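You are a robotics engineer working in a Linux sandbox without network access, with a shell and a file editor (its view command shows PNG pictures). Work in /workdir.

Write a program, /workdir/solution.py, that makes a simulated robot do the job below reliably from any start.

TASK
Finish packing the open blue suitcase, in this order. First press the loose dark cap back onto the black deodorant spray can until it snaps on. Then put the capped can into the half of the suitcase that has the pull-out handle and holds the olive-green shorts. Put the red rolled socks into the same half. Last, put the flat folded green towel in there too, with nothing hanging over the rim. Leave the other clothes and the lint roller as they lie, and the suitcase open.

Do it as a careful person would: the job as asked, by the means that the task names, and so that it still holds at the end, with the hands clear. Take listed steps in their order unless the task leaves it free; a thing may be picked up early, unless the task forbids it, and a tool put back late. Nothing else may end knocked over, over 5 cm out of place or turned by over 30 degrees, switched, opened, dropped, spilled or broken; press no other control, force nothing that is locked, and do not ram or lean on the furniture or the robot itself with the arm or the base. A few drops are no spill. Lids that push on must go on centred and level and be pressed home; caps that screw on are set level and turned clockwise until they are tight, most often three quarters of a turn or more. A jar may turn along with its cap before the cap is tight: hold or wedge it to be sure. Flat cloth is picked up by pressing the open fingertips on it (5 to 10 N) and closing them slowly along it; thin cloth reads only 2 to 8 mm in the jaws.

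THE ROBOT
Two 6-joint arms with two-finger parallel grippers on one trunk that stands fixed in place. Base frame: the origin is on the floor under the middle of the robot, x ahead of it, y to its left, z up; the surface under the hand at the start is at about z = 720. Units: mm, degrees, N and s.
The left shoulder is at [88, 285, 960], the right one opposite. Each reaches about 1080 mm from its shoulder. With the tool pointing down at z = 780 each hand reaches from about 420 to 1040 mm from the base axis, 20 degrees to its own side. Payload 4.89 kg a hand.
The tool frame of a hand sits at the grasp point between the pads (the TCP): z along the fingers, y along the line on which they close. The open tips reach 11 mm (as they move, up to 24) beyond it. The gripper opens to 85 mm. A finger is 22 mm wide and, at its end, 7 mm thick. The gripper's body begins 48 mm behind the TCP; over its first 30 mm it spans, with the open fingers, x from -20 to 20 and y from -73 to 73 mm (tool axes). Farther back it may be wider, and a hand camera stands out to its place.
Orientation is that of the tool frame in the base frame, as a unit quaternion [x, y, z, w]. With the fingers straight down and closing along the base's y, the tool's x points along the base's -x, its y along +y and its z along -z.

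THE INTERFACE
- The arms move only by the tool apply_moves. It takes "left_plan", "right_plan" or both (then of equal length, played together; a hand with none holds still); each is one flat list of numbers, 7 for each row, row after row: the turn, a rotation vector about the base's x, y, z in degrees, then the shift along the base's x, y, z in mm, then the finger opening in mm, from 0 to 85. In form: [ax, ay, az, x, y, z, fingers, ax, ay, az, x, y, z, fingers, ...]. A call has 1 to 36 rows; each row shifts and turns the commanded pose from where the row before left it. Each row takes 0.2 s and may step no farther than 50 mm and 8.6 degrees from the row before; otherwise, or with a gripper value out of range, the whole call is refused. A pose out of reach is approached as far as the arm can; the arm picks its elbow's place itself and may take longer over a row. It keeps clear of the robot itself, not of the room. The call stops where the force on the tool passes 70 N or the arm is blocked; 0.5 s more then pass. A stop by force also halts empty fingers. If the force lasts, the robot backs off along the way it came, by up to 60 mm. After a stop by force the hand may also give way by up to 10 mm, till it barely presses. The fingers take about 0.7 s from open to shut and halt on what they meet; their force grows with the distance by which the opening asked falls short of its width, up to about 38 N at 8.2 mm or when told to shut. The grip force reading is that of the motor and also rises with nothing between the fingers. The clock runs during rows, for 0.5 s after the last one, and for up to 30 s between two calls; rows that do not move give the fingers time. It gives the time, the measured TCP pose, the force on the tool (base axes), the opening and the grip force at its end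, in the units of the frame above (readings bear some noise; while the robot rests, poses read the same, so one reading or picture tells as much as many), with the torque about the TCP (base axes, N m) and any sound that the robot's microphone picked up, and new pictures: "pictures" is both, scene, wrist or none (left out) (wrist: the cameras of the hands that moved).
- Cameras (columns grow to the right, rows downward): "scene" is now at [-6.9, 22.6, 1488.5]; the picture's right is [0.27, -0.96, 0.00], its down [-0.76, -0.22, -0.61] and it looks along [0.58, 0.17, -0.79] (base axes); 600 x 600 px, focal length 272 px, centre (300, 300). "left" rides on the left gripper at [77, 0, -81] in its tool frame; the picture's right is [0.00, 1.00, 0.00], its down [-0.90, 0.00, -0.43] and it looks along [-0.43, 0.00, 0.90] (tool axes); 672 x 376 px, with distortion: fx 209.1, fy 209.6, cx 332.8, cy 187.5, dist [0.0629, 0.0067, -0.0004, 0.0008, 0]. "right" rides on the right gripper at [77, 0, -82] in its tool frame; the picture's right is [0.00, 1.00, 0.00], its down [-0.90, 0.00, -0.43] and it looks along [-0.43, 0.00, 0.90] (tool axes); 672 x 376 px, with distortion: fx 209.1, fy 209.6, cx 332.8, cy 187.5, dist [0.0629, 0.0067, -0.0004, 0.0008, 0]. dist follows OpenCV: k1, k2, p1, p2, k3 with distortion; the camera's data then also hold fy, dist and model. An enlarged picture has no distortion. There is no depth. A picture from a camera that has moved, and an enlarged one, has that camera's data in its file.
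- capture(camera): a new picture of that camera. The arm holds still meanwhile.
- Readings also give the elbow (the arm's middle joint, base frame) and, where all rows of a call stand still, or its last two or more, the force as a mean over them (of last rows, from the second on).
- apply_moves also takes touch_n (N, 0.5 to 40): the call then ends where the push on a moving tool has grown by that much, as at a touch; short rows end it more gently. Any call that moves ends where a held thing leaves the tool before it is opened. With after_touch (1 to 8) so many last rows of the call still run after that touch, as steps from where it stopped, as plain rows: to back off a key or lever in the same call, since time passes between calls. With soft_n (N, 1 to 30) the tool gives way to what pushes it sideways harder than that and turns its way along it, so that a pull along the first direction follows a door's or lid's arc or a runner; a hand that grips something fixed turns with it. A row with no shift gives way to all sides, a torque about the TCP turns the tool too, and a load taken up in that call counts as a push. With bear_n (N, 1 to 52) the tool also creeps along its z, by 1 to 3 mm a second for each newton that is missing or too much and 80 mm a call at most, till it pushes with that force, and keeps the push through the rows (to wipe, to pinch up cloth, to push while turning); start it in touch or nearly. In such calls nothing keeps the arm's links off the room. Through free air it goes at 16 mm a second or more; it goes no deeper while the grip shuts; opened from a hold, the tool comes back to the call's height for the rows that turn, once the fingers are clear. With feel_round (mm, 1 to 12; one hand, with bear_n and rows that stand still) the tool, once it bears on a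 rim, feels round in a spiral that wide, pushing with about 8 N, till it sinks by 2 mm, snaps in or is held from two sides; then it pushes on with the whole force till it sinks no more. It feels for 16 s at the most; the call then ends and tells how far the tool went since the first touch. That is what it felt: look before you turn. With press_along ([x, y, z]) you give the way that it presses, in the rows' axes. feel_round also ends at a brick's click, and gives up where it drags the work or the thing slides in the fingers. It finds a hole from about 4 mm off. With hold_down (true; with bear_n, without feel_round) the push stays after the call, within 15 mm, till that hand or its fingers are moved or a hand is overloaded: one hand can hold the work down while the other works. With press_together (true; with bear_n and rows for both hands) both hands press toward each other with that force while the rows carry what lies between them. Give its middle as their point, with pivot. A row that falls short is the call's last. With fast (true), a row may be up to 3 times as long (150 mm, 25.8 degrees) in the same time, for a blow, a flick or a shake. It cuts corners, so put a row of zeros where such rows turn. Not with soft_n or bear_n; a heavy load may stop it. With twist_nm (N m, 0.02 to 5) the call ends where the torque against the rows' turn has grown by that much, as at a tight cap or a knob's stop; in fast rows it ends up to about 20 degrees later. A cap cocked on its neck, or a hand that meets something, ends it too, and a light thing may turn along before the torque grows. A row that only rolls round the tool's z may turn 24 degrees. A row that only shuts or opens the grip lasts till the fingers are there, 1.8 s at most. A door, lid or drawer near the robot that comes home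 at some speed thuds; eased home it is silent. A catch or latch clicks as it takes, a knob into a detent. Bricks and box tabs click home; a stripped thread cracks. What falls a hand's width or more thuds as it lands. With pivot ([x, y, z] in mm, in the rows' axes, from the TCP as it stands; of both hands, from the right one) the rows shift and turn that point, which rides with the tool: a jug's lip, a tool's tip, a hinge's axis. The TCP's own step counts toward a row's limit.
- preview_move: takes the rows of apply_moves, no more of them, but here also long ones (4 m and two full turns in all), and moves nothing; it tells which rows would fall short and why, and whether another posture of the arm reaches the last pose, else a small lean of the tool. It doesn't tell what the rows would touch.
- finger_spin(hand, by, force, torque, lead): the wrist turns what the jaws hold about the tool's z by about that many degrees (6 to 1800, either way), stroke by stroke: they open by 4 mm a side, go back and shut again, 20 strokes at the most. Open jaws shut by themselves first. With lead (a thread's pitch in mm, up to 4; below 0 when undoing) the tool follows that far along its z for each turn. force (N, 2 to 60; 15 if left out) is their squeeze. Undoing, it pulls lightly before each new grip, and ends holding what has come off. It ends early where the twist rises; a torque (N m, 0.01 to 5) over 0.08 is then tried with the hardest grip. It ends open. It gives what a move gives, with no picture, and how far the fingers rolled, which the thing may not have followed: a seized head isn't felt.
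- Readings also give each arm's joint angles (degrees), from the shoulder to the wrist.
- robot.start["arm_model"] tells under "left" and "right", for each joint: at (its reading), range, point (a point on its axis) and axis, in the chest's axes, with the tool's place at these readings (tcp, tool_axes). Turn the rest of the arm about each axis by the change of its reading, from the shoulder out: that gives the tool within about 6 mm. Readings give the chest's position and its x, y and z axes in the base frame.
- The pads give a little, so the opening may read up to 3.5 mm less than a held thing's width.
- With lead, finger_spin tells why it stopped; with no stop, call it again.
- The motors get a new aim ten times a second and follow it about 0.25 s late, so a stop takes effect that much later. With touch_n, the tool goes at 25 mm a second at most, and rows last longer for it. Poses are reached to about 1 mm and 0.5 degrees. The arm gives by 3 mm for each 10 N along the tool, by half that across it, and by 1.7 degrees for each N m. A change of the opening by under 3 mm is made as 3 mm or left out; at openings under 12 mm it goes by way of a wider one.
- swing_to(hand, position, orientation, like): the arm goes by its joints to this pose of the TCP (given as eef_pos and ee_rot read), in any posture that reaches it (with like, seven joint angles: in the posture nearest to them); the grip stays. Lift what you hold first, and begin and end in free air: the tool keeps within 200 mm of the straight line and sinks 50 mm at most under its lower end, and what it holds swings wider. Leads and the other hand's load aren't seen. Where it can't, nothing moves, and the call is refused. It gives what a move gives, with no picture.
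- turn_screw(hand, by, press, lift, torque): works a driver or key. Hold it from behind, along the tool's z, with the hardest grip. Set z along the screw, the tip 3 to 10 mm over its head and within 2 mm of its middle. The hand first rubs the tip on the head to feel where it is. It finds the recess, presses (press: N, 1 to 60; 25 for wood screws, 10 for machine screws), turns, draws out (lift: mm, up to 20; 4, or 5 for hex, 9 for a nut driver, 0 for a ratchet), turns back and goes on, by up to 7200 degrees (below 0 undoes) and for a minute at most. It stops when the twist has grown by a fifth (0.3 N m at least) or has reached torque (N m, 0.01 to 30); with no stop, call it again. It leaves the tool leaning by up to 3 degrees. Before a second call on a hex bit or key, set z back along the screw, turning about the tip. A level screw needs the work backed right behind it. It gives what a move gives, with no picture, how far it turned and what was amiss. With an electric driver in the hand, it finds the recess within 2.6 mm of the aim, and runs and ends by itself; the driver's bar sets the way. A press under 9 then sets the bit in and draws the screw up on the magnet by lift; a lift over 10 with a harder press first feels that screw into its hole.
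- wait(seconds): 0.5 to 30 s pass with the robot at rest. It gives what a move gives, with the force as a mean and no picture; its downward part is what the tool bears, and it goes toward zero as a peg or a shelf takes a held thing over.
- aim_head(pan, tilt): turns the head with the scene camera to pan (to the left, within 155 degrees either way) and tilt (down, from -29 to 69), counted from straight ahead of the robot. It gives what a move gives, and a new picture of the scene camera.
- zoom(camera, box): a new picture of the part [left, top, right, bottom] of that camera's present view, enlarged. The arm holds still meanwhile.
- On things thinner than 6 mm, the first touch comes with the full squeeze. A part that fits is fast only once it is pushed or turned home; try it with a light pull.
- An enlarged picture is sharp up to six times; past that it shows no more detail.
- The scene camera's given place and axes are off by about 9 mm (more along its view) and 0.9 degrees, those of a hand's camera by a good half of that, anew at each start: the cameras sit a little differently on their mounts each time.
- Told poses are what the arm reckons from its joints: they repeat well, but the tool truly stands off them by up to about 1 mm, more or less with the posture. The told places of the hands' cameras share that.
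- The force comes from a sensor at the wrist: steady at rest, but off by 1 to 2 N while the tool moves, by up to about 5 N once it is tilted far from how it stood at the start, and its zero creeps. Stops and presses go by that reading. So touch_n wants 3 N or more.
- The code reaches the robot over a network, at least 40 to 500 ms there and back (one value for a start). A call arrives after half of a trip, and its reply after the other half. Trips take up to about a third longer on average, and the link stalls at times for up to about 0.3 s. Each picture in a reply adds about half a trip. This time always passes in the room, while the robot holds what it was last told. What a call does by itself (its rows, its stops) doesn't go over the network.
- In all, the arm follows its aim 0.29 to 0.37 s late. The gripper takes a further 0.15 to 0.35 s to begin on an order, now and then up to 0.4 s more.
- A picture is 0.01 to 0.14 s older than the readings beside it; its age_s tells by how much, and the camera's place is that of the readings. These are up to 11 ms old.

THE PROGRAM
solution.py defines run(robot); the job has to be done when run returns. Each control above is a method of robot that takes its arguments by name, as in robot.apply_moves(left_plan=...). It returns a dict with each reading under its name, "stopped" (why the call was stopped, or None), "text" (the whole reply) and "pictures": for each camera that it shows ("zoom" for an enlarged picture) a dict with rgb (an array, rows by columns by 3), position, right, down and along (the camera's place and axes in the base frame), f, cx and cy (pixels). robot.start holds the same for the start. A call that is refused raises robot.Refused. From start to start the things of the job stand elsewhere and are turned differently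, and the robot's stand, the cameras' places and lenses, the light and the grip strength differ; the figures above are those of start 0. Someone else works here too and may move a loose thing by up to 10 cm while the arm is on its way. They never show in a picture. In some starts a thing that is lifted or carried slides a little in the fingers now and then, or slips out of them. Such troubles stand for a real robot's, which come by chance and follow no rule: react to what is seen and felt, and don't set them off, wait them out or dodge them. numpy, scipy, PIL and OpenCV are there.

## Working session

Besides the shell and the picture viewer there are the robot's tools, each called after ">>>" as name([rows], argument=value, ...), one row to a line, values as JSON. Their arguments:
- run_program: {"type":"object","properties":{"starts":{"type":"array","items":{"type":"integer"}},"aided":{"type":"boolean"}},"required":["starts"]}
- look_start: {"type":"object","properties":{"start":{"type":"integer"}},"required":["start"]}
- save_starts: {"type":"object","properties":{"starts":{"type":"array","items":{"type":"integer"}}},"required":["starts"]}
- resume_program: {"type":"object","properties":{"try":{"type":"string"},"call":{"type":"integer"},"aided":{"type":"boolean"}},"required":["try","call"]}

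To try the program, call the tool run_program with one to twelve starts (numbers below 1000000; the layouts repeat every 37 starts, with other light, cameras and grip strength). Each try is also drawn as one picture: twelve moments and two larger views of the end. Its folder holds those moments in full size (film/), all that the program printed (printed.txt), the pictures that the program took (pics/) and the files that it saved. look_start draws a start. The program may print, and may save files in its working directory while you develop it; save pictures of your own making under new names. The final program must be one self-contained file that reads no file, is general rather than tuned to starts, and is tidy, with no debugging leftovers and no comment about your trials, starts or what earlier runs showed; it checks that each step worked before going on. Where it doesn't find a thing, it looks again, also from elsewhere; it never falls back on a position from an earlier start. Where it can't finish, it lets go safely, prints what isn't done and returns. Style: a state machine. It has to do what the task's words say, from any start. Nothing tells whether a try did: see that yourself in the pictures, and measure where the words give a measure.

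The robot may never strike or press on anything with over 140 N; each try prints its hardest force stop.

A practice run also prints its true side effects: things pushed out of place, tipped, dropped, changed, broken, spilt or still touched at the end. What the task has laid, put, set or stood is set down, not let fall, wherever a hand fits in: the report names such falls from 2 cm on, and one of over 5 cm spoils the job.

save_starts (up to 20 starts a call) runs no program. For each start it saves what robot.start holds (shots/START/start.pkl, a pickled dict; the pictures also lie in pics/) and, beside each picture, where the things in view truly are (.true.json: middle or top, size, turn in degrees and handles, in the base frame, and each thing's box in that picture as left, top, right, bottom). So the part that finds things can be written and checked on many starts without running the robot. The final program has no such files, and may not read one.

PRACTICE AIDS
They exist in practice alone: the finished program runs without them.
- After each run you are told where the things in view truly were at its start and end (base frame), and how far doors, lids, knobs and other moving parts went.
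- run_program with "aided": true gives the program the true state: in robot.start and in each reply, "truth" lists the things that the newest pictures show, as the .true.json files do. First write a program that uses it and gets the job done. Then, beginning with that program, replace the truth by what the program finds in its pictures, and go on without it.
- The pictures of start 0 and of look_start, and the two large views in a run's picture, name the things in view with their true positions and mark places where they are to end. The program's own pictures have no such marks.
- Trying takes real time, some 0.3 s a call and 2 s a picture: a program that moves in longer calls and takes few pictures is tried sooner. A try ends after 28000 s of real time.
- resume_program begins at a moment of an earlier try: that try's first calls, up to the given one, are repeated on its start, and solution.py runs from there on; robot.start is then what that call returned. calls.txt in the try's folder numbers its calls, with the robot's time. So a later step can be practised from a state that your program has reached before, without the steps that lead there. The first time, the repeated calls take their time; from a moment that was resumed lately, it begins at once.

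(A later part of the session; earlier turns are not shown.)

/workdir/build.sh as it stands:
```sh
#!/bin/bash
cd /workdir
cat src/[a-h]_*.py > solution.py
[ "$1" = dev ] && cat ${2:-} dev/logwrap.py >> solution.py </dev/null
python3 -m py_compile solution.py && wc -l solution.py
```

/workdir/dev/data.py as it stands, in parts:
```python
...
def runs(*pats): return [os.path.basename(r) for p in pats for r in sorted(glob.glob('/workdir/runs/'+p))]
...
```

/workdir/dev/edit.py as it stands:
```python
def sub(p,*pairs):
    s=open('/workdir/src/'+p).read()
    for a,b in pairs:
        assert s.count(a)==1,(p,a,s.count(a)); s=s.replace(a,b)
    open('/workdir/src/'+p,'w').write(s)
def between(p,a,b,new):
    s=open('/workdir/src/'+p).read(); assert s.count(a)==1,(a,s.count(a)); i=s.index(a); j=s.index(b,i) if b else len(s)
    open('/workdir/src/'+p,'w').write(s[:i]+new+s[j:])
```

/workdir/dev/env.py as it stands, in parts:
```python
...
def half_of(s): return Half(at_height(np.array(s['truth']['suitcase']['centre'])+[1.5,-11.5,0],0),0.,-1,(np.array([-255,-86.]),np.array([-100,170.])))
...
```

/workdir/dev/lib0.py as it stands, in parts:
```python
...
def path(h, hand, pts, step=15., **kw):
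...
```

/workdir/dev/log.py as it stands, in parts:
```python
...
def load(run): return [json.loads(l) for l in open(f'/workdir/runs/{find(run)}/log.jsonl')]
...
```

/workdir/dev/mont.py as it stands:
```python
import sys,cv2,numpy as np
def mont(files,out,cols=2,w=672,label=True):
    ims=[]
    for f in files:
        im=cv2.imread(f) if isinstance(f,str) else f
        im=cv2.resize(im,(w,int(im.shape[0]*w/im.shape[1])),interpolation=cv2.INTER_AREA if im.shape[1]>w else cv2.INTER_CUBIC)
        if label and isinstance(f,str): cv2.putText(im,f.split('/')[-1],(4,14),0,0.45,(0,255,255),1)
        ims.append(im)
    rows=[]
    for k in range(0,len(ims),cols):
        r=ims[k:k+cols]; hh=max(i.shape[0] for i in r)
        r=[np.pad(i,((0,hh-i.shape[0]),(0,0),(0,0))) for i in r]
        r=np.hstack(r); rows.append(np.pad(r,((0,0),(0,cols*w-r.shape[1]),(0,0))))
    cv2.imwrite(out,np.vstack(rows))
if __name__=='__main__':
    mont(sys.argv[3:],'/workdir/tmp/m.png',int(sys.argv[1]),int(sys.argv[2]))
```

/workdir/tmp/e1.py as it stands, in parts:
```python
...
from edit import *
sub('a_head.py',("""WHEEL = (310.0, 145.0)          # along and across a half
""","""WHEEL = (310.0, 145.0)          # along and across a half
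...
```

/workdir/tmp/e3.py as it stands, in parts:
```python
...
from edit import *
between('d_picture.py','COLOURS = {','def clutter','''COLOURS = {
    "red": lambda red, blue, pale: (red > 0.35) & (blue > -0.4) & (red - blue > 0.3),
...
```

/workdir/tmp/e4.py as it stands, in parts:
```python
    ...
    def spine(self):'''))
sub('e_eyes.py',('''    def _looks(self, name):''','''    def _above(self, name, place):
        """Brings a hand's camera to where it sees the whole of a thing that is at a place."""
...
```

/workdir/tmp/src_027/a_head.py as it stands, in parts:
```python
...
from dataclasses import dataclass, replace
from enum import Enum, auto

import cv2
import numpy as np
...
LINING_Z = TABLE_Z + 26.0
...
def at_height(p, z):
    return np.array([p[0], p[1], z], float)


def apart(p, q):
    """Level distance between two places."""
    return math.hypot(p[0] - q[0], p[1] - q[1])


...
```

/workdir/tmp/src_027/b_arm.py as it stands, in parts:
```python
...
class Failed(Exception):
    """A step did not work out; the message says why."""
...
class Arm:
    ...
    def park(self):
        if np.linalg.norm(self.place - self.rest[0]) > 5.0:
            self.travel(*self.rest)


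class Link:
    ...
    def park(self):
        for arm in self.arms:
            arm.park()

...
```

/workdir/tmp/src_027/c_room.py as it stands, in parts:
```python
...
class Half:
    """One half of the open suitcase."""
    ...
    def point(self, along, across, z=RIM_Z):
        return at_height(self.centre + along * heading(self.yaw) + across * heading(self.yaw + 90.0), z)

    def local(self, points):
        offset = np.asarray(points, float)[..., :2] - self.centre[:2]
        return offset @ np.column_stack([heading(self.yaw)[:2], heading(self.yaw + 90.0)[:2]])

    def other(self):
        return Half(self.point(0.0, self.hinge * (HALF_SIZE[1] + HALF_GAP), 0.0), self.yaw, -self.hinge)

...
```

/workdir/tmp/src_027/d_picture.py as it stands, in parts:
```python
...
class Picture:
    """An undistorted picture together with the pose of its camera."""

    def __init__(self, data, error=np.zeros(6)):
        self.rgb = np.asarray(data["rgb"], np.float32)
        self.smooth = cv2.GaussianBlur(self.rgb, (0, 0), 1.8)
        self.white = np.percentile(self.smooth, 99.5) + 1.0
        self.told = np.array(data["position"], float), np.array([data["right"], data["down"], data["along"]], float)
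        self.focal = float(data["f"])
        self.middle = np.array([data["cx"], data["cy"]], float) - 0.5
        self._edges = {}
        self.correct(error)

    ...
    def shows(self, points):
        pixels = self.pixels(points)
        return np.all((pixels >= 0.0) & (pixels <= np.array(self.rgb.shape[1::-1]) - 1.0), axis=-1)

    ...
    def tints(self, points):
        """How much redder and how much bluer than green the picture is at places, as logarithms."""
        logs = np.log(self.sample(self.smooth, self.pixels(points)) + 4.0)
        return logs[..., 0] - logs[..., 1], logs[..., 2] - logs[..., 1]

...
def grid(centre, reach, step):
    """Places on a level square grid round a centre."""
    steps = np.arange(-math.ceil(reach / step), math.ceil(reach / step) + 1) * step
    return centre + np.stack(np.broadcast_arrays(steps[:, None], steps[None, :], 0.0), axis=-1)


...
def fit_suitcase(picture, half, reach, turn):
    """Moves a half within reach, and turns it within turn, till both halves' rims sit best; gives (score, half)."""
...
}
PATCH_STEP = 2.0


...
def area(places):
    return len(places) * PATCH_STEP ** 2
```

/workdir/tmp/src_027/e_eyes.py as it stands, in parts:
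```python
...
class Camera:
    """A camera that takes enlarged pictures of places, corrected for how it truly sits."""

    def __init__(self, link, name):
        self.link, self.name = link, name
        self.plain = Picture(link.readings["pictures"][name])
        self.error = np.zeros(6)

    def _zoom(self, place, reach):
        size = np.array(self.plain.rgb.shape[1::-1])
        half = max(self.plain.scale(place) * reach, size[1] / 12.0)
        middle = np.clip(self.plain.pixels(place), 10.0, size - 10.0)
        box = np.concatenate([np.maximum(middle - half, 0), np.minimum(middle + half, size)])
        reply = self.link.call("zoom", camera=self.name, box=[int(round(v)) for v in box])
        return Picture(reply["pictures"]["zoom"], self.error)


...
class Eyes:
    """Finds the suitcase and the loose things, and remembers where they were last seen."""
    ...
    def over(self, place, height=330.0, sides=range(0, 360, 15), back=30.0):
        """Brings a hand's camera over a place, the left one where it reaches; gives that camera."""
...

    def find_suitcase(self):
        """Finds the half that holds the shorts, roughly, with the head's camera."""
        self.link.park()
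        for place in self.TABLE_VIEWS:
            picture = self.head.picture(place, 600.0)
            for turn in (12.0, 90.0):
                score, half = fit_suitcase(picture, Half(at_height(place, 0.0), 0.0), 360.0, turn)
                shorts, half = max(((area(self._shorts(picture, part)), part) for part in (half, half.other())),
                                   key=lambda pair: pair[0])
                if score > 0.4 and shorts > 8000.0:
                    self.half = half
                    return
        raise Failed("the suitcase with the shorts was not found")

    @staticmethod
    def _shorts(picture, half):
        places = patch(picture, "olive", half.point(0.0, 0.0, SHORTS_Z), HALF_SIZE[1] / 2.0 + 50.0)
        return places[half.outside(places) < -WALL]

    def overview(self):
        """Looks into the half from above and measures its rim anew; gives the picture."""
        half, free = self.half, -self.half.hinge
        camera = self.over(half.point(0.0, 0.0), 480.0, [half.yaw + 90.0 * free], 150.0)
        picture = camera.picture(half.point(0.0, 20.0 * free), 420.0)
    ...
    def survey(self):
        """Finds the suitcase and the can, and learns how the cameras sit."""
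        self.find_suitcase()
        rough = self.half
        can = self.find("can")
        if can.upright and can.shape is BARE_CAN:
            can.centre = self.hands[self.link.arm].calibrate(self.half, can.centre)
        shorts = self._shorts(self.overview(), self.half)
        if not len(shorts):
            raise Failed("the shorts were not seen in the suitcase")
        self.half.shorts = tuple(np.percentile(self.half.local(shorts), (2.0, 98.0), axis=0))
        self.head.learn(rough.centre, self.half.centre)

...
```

```bash
cd /workdir; cat > tmp/e5.py <<'EOF'
import sys; sys.path.insert(0,'dev')
from edit import *
sub('a_head.py',("from enum import Enum, auto\n","from enum import Enum, auto\nfrom itertools import product\n"))
sub('d_picture.py',
("def __init__(self, data, error=np.zeros(6)):","def __init__(self, data, error=np.zeros(6), cast=np.zeros(2)):"),
("        self._edges = {}\n","        self.cast = cast\n        self._edges = {}\n"),
('''"""How much redder and how much bluer than green the picture is at places, as logarithms."""''','''"""How much redder and how much bluer than green places are, as logarithms, less the camera's cast."""'''),
("return logs[..., 0] - logs[..., 1], logs[..., 2] - logs[..., 1]","return logs[..., 0] - logs[..., 1] - self.cast[0], logs[..., 2] - logs[..., 1] - self.cast[1]"),
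("PATCH_STEP = 2.0\n","LINING_TINTS = (-0.08, 0.05)\nPATCH_STEP = 2.0\n"))
sub('e_eyes.py',
('corrected for how it truly sits."""','corrected for how it truly sits and for its colour cast."""'),
("        self.error = np.zeros(6)\n","        self.error, self.cast = np.zeros(6), np.zeros(2)\n"),
('''        return Picture(reply["pictures"]["zoom"], self.error)
''','''        return Picture(reply["pictures"]["zoom"], self.error, self.cast)

    def balance(self, picture, half):
        """Learns the colour cast from the suitcase's grey lining in a picture."""
        places = np.concatenate([grid(part.point(0.0, 0.0, LINING_Z), 120.0, 6.0) for part in (half, half.other())])
        places = places[picture.shows(places)]
        if len(places):
            self.cast = picture.cast = picture.cast + np.median(picture.tints(places), axis=1) - LINING_TINTS
'''),
('''        shorts = self._shorts(self.overview(), self.half)
''','''        picture = self.overview()
        self.hands[self.link.arm].balance(picture, self.half)
        shorts = self._shorts(picture, self.half)
'''))
between('e_eyes.py','    def find_suitcase','    @staticmethod\n    def _shorts','''    def find_suitcase(self):
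        """Finds the half that holds the shorts, roughly: with the head's camera, or else with a hand's."""
        self.link.park()
        for by_head, place in product((True, False), self.TABLE_VIEWS):
            camera = self.head if by_head else self.over(place, 480.0, [90.0], 150.0)
            picture = camera.picture(place, 600.0)
            for turn in (12.0, 90.0):
                score, half = fit_suitcase(picture, Half(at_height(place, 0.0), 0.0), 360.0, turn)
                if score > 0.4:
                    camera.balance(picture, half)
                    for part in (half, half.other()):
                        if area(self._shorts(picture, part)) > 8000.0:
                            self.half = part
                            return
        raise Failed("the suitcase with the shorts was not found")

''')
EOF
python3 tmp/e5.py; awk 'length>120' src/*.py
cat > tmp/t62.py <<'EOF'
import sys; sys.path.insert(0,'dev')
from env import *
import types
from multiprocessing import Pool
cv2.setNumThreads(1)
CASE={}
for st in range(37):
    T={t['name']:t for f in sorted(glob.glob(f'/workdir/shots/{st}/pics/*.true.json')) for t in (lambda j: j if isinstance(j,list) else j.get('things',j))(json.load(open(f)))}
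    CASE[st]=half_of({'truth':T})
def tint(pic,c,r):
    G=grid(np.array(c,float),r,4).reshape(-1,3); a,b=pic.tints(G); return [float(np.median(a)),float(np.median(b))]
def work(r):
    st=int(r.split('start')[1]); h=CASE[st%37]; out={}
    fs=sorted(glob.glob(f'runs/{r}/pics/*_zoom.png'),key=lambda f:int(os.path.basename(f).split('_')[0]))[:14]
    for f in fs:
        p=np.array(json.load(open(f[:-3]+'json'))['position'])
        kind='head' if f==fs[0] else 'hand' if 1185<p[2]<1215 and abs(h.local(p)[0])<30 else None
        if kind is None or kind in out: continue
        pic=Picture(loadpic(f)); cam=types.SimpleNamespace()
        sc,half=fit_suitcase(pic,Half(np.array([520.,50,0]),0.),360.,12.) if kind=='head' else fit_suitcase(pic,h,40.,3.)
        Camera.balance(cam,pic,half)
        out[kind]=[sc,apart(half.centre,h.centre),*cam.cast,*tint(pic,h.point(-170,40,785),25),area(Eyes._shorts(pic,half)),area(Eyes._shorts(pic,half.other()))]
    return st,out
if __name__=='__main__':
    R={}
    for r in runs('016*','018*','019*','02*'): R[int(r.split('start')[1])]=r
    with Pool(2) as p: res=p.map(work,list(R.values()),1)
    np.set_printoptions(suppress=True,linewidth=150)
    for kind in('head','hand'):
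        a=np.array([o[kind] for _,o in res if kind in o]); print(kind,len(a),'score off cast_r cast_b shorts_r shorts_b area other'); print(np.percentile(a,[0,5,50,95,100],axis=0).round(2))
    print([o for s,o in res if s==1041])
EOF
python3 tmp/t62.py
```

```text
head 67 score off cast_r cast_b shorts_r shorts_b area other
[[    0.47     3.42    -0.14    -0.06    -0.01    -0.22 23040.       0.  ]
 [    0.51     3.96    -0.04    -0.04    -0.      -0.21 24070.8      0.  ]
 [    0.68    18.35     0.      -0.01     0.      -0.2  25248.       0.  ]
 [    0.75    38.11     0.04     0.03     0.01    -0.19 26280.     250.8 ]
 [    0.77    47.35     0.09     0.05     0.01    -0.19 27320.     668.  ]]
hand 59 score off cast_r cast_b shorts_r shorts_b area other
[[    0.43     1.06    -0.05    -0.04     0.01    -0.21 29004.       0.  ]
 [    0.5      1.72    -0.04    -0.02     0.02    -0.2  29164.4      0.  ]
 [    0.61     7.77    -0.01     0.       0.02    -0.2  30512.     228.  ]
 [    0.7     15.92     0.03     0.02     0.02    -0.19 31544.4   4633.2 ]
 [    0.75    28.78     0.04     0.03     0.02    -0.19 33520.    5060.  ]]
[{'head': [0.6427284842072474, 3.560337062695046, np.float64(-0.13500301361083983), np.float64(0.052795124053955075), -0.006009654998779312, -0.19449753761291505, 27320.0, 0.0]}]
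```

>>> save_starts(starts=[2000,2001,2002,2003,2004,2005,2006,2007,2008,2009,2010,2011,2012,2013,2014,2015,2016,2017,2018,2019])

```text
shots/2000: start.pkl, pics/000_scene.true.json, pics/000_right.true.json, pics/000_left.true.json
shots/2001: start.pkl, pics/000_scene.true.json, pics/000_right.true.json, pics/000_left.true.json
shots/2002: start.pkl, pics/000_scene.true.json, pics/000_right.true.json, pics/000_left.true.json
shots/2003: start.pkl, pics/000_scene.true.json, pics/000_right.true.json, pics/000_left.true.json
shots/2004: start.pkl, pics/000_scene.true.json, pics/000_right.true.json, pics/000_left.true.json
shots/2005: start.pkl, pics/000_scene.true.json, pics/000_right.true.json, pics/000_left.true.json
shots/2006: start.pkl, pics/000_scene.true.json, pics/000_right.true.json, pics/000_left.true.json
shots/2007: start.pkl, pics/000_scene.true.json, pics/000_right.true.json, pics/000_left.true.json
shots/2008: start.pkl, pics/000_scene.true.json, pics/000_right.true.json, pics/000_left.true.json
shots/2009: start.pkl, pics/000_scene.true.json, pics/000_right.true.json, pics/000_left.true.json
shots/2010: start.pkl, pics/000_scene.true.json, pics/000_right.true.json, pics/000_left.true.json
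shots/2011: start.pkl, pics/000_scene.true.json, pics/000_right.true.json, pics/000_left.true.json
shots/2012: start.pkl, pics/000_scene.true.json, pics/000_right.true.json, pics/000_left.true.json
shots/2013: start.pkl, pics/000_scene.true.json, pics/000_right.true.json, pics/000_left.true.json
shots/2014: start.pkl, pics/000_scene.true.json, pics/000_right.true.json, pics/000_left.true.json
shots/2015: start.pkl, pics/000_scene.true.json, pics/000_right.true.json, pics/000_left.true.json
shots/2016: start.pkl, pics/000_scene.true.json, pics/000_right.true.json, pics/000_left.true.json
shots/2017: start.pkl, pics/000_scene.true.json, pics/000_right.true.json, pics/000_left.true.json
shots/2018: start.pkl, pics/000_scene.true.json, pics/000_right.true.json, pics/000_left.true.json
shots/2019: start.pkl, pics/000_scene.true.json, pics/000_right.true.json, pics/000_left.true.json
```

```bash
cd /workdir; ./build.sh dev; ls shots | wc -l
```

```text
1526 solution.py
57
```

>>> save_starts(starts=[2020,2021,2022,2023,2024,2025,2026,2027,2028,2029,2030,2031,2032,2033,2034,2035,2036,2037,2038,2039])

```text
shots/2020: start.pkl, pics/000_scene.true.json, pics/000_right.true.json, pics/000_left.true.json
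shots/2021: start.pkl, pics/000_scene.true.json, pics/000_right.true.json, pics/000_left.true.json
shots/2022: start.pkl, pics/000_scene.true.json, pics/000_right.true.json, pics/000_left.true.json
shots/2023: start.pkl, pics/000_scene.true.json, pics/000_right.true.json, pics/000_left.true.json
shots/2024: start.pkl, pics/000_scene.true.json, pics/000_right.true.json, pics/000_left.true.json
shots/2025: start.pkl, pics/000_scene.true.json, pics/000_right.true.json, pics/000_left.true.json
shots/2026: start.pkl, pics/000_scene.true.json, pics/000_right.true.json, pics/000_left.true.json
shots/2027: start.pkl, pics/000_scene.true.json, pics/000_right.true.json, pics/000_left.true.json
shots/2028: start.pkl, pics/000_scene.true.json, pics/000_right.true.json, pics/000_left.true.json
shots/2029: start.pkl, pics/000_scene.true.json, pics/000_right.true.json, pics/000_left.true.json
shots/2030: start.pkl, pics/000_scene.true.json, pics/000_right.true.json, pics/000_left.true.json
shots/2031: start.pkl, pics/000_scene.true.json, pics/000_right.true.json, pics/000_left.true.json
shots/2032: start.pkl, pics/000_scene.true.json, pics/000_right.true.json, pics/000_left.true.json
shots/2033: start.pkl, pics/000_scene.true.json, pics/000_right.true.json, pics/000_left.true.json
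shots/2034: start.pkl, pics/000_scene.true.json, pics/000_right.true.json, pics/000_left.true.json
shots/2035: start.pkl, pics/000_scene.true.json, pics/000_right.true.json, pics/000_left.true.json
shots/2036: start.pkl, pics/000_scene.true.json, pics/000_right.true.json, pics/000_left.true.json
shots/2037: start.pkl, pics/000_scene.true.json, pics/000_right.true.json, pics/000_left.true.json
shots/2038: start.pkl, pics/000_scene.true.json, pics/000_right.true.json, pics/000_left.true.json
shots/2039: start.pkl, pics/000_scene.true.json, pics/000_right.true.json, pics/000_left.true.json
```

>>> save_starts(starts=[2040,2041,2042,2043,2044,2045,2046,2047,2048,2049,2050,2051,2052,2053,2054,2055,2056,2057,2058,2059])

```text
shots/2040: start.pkl, pics/000_scene.true.json, pics/000_right.true.json, pics/000_left.true.json
shots/2041: start.pkl, pics/000_scene.true.json, pics/000_right.true.json, pics/000_left.true.json
shots/2042: start.pkl, pics/000_scene.true.json, pics/000_right.true.json, pics/000_left.true.json
shots/2043: start.pkl, pics/000_scene.true.json, pics/000_right.true.json, pics/000_left.true.json
shots/2044: start.pkl, pics/000_scene.true.json, pics/000_right.true.json, pics/000_left.true.json
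shots/2045: start.pkl, pics/000_scene.true.json, pics/000_right.true.json, pics/000_left.true.json
shots/2046: start.pkl, pics/000_scene.true.json, pics/000_right.true.json, pics/000_left.true.json
shots/2047: start.pkl, pics/000_scene.true.json, pics/000_right.true.json, pics/000_left.true.json
shots/2048: start.pkl, pics/000_scene.true.json, pics/000_right.true.json, pics/000_left.true.json
shots/2049: start.pkl, pics/000_scene.true.json, pics/000_right.true.json, pics/000_left.true.json
shots/2050: start.pkl, pics/000_scene.true.json, pics/000_right.true.json, pics/000_left.true.json
shots/2051: start.pkl, pics/000_scene.true.json, pics/000_right.true.json, pics/000_left.true.json
shots/2052: start.pkl, pics/000_scene.true.json, pics/000_right.true.json, pics/000_left.true.json
shots/2053: start.pkl, pics/000_scene.true.json, pics/000_right.true.json, pics/000_left.true.json
shots/2054: start.pkl, pics/000_scene.true.json, pics/000_right.true.json, pics/000_left.true.json
shots/2055: start.pkl, pics/000_scene.true.json, pics/000_right.true.json, pics/000_left.true.json
shots/2056: start.pkl, pics/000_scene.true.json, pics/000_right.true.json, pics/000_left.true.json
shots/2057: start.pkl, pics/000_scene.true.json, pics/000_right.true.json, pics/000_left.true.json
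shots/2058: start.pkl, pics/000_scene.true.json, pics/000_right.true.json, pics/000_left.true.json
shots/2059: start.pkl, pics/000_scene.true.json, pics/000_right.true.json, pics/000_left.true.json
```

>>> save_starts(starts=[2060,2061,2062,2063,2064,2065,2066,2067,2068,2069,2070,2071,2072,2073,2074,2075,2076,2077,2078,2079])

```text
shots/2060: start.pkl, pics/000_scene.true.json, pics/000_right.true.json, pics/000_left.true.json
shots/2061: start.pkl, pics/000_scene.true.json, pics/000_right.true.json, pics/000_left.true.json
shots/2062: start.pkl, pics/000_scene.true.json, pics/000_right.true.json, pics/000_left.true.json
shots/2063: start.pkl, pics/000_scene.true.json, pics/000_right.true.json, pics/000_left.true.json
shots/2064: start.pkl, pics/000_scene.true.json, pics/000_right.true.json, pics/000_left.true.json
shots/2065: start.pkl, pics/000_scene.true.json, pics/000_right.true.json, pics/000_left.true.json
shots/2066: start.pkl, pics/000_scene.true.json, pics/000_right.true.json, pics/000_left.true.json
shots/2067: start.pkl, pics/000_scene.true.json, pics/000_right.true.json, pics/000_left.true.json
shots/2068: start.pkl, pics/000_scene.true.json, pics/000_right.true.json, pics/000_left.true.json
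shots/2069: start.pkl, pics/000_scene.true.json, pics/000_right.true.json, pics/000_left.true.json
shots/2070: start.pkl, pics/000_scene.true.json, pics/000_right.true.json, pics/000_left.true.json
shots/2071: start.pkl, pics/000_scene.true.json, pics/000_right.true.json, pics/000_left.true.json
shots/2072: start.pkl, pics/000_scene.true.json, pics/000_right.true.json, pics/000_left.true.json
shots/2073: start.pkl, pics/000_scene.true.json, pics/000_right.true.json, pics/000_left.true.json
shots/2074: start.pkl, pics/000_scene.true.json, pics/000_right.true.json, pics/000_left.true.json
shots/2075: start.pkl, pics/000_scene.true.json, pics/000_right.true.json, pics/000_left.true.json
shots/2076: start.pkl, pics/000_scene.true.json, pics/000_right.true.json, pics/000_left.true.json
shots/2077: start.pkl, pics/000_scene.true.json, pics/000_right.true.json, pics/000_left.true.json
shots/2078: start.pkl, pics/000_scene.true.json, pics/000_right.true.json, pics/000_left.true.json
shots/2079: start.pkl, pics/000_scene.true.json, pics/000_right.true.json, pics/000_left.true.json
```

>>> save_starts(starts=[2080,2081,2082,2083,2084,2085,2086,2087,2088,2089,2090,2091,2092,2093,2094,2095,2096,2097,2098,2099])

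```text
shots/2080: start.pkl, pics/000_scene.true.json, pics/000_right.true.json, pics/000_left.true.json
shots/2081: start.pkl, pics/000_scene.true.json, pics/000_right.true.json, pics/000_left.true.json
shots/2082: start.pkl, pics/000_scene.true.json, pics/000_right.true.json, pics/000_left.true.json
shots/2083: start.pkl, pics/000_scene.true.json, pics/000_right.true.json, pics/000_left.true.json
shots/2084: start.pkl, pics/000_scene.true.json, pics/000_right.true.json, pics/000_left.true.json
shots/2085: start.pkl, pics/000_scene.true.json, pics/000_right.true.json, pics/000_left.true.json
shots/2086: start.pkl, pics/000_scene.true.json, pics/000_right.true.json, pics/000_left.true.json
shots/2087: start.pkl, pics/000_scene.true.json, pics/000_right.true.json, pics/000_left.true.json
shots/2088: start.pkl, pics/000_scene.true.json, pics/000_right.true.json, pics/000_left.true.json
shots/2089: start.pkl, pics/000_scene.true.json, pics/000_right.true.json, pics/000_left.true.json
shots/2090: start.pkl, pics/000_scene.true.json, pics/000_right.true.json, pics/000_left.true.json
shots/2091: start.pkl, pics/000_scene.true.json, pics/000_right.true.json, pics/000_left.true.json
shots/2092: start.pkl, pics/000_scene.true.json, pics/000_right.true.json, pics/000_left.true.json
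shots/2093: start.pkl, pics/000_scene.true.json, pics/000_right.true.json, pics/000_left.true.json
shots/2094: start.pkl, pics/000_scene.true.json, pics/000_right.true.json, pics/000_left.true.json
shots/2095: start.pkl, pics/000_scene.true.json, pics/000_right.true.json, pics/000_left.true.json
shots/2096: start.pkl, pics/000_scene.true.json, pics/000_right.true.json, pics/000_left.true.json
shots/2097: start.pkl, pics/000_scene.true.json, pics/000_right.true.json, pics/000_left.true.json
shots/2098: start.pkl, pics/000_scene.true.json, pics/000_right.true.json, pics/000_left.true.json
shots/2099: start.pkl, pics/000_scene.true.json, pics/000_right.true.json, pics/000_left.true.json
```

```bash
cd /workdir; cat > tmp/t63.py <<'EOF'
import sys; sys.path.insert(0,'dev')
from env import *
import pickle
np.set_printoptions(suppress=True,linewidth=170)
def stats(data,T):
    pic=Picture(data); rgb=pic.rgb; g=rgb.mean(axis=2)
    logs=np.log(pic.smooth+4); red,blue=logs[...,0]-logs[...,1],logs[...,2]-logs[...,1]
    table=ndimage.binary_erosion((red<-0.2)&(blue>0.4),iterations=4)
    res=g-cv2.GaussianBlur(g,(0,0),1.5)
    def grad(s):
        b=cv2.GaussianBlur(g,(0,0),s) if s else g
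        return np.hypot(cv2.Sobel(b,cv2.CV_32F,1,0),cv2.Sobel(b,cv2.CV_32F,0,1))
    sharp=np.percentile(grad(0),99.5)/np.percentile(grad(2),99.5)
    c=np.array(T['suitcase']['centre'],float); G=grid(at_height(c+(60,0,0),746),70,4).reshape(-1,3); G=G[pic.shows(G)]
    a,b=pic.tints(G) if len(G) else ([np.nan],[np.nan])
    return [np.median(g[table]),1.48*np.median(np.abs(res[table])),sharp,np.median(a),np.median(b),(rgb.min(axis=2)>245).mean()*100]
R={}
for st in list(range(2000,2100)):
    s=pickle.load(open(f'shots/{st}/start.pkl','rb'))
    T={t['name']:t for f in sorted(glob.glob(f'/workdir/shots/{st}/pics/*.true.json')) for t in (lambda j: j if isinstance(j,list) else j.get('things',j))(json.load(open(f)))}
    R[st]={c:stats(s['pictures'][c],T) for c in('scene','left')}
names='bright noise sharp red blue white'.split()
for c in('scene','left'):
    a=np.array([R[s][c] for s in R]); S=np.array(list(R))
    for k,n in enumerate(names):
        ok=~np.isnan(a[:,k]); v=a[ok,k]; o=np.argsort(v)
        print(c,n,'median %.2f'%np.median(v),'low',[(int(S[ok][i]),round(float(v[i]),2)) for i in o[:3]],'high',[(int(S[ok][i]),round(float(v[i]),2)) for i in o[::-1][:3]])
EOF
python3 tmp/t63.py
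```

```text
scene bright median 96.83 low [(2078, 67.0), (2045, 78.0), (2054, 78.67)] high [(2046, 145.33), (2077, 132.0), (2051, 124.67)]
scene noise median 1.76 low [(2078, 1.01), (2054, 1.15), (2043, 1.26)] high [(2044, 2.64), (2014, 2.6), (2003, 2.58)]
scene sharp median 2.60 low [(2054, 2.14), (2076, 2.17), (2030, 2.23)] high [(2089, 2.95), (2049, 2.94), (2080, 2.93)]
scene red median -0.07 low [(2006, -0.13), (2043, -0.11), (2022, -0.11)] high [(2023, 0.02), (2021, -0.03), (2076, -0.03)]
scene blue median 0.04 low [(2023, -0.02), (2078, -0.01), (2021, -0.01)] high [(2006, 0.08), (2036, 0.07), (2071, 0.07)]
scene white median 0.24 low [(2028, 0.0), (2062, 0.0), (2074, 0.0)] high [(2046, 6.46), (2077, 2.4), (2053, 2.1)]
left bright median 96.50 low [(2089, 71.0), (2054, 72.33), (2088, 75.0)] high [(2051, 154.0), (2036, 150.67), (2009, 150.33)]
left noise median 1.25 low [(2089, 0.73), (2082, 0.78), (2003, 0.82)] high [(2083, 2.36), (2026, 2.28), (2055, 2.26)]
left sharp median 2.13 low [(2086, 1.62), (2066, 1.7), (2040, 1.71)] high [(2044, 2.73), (2019, 2.68), (2027, 2.68)]
left red median -0.07 low [(2083, -0.16), (2041, -0.14), (2064, -0.13)] high [(2089, 0.1), (2088, 0.05), (2016, -0.01)]
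left blue median 0.04 low [(2089, -0.05), (2088, -0.02), (2014, -0.01)] high [(2016, 0.21), (2077, 0.16), (2063, 0.1)]
left white median 0.00 low [(2001, 0.0), (2002, 0.0), (2007, 0.0)] high [(2051, 2.4), (2036, 2.2), (2097, 1.67)]
```

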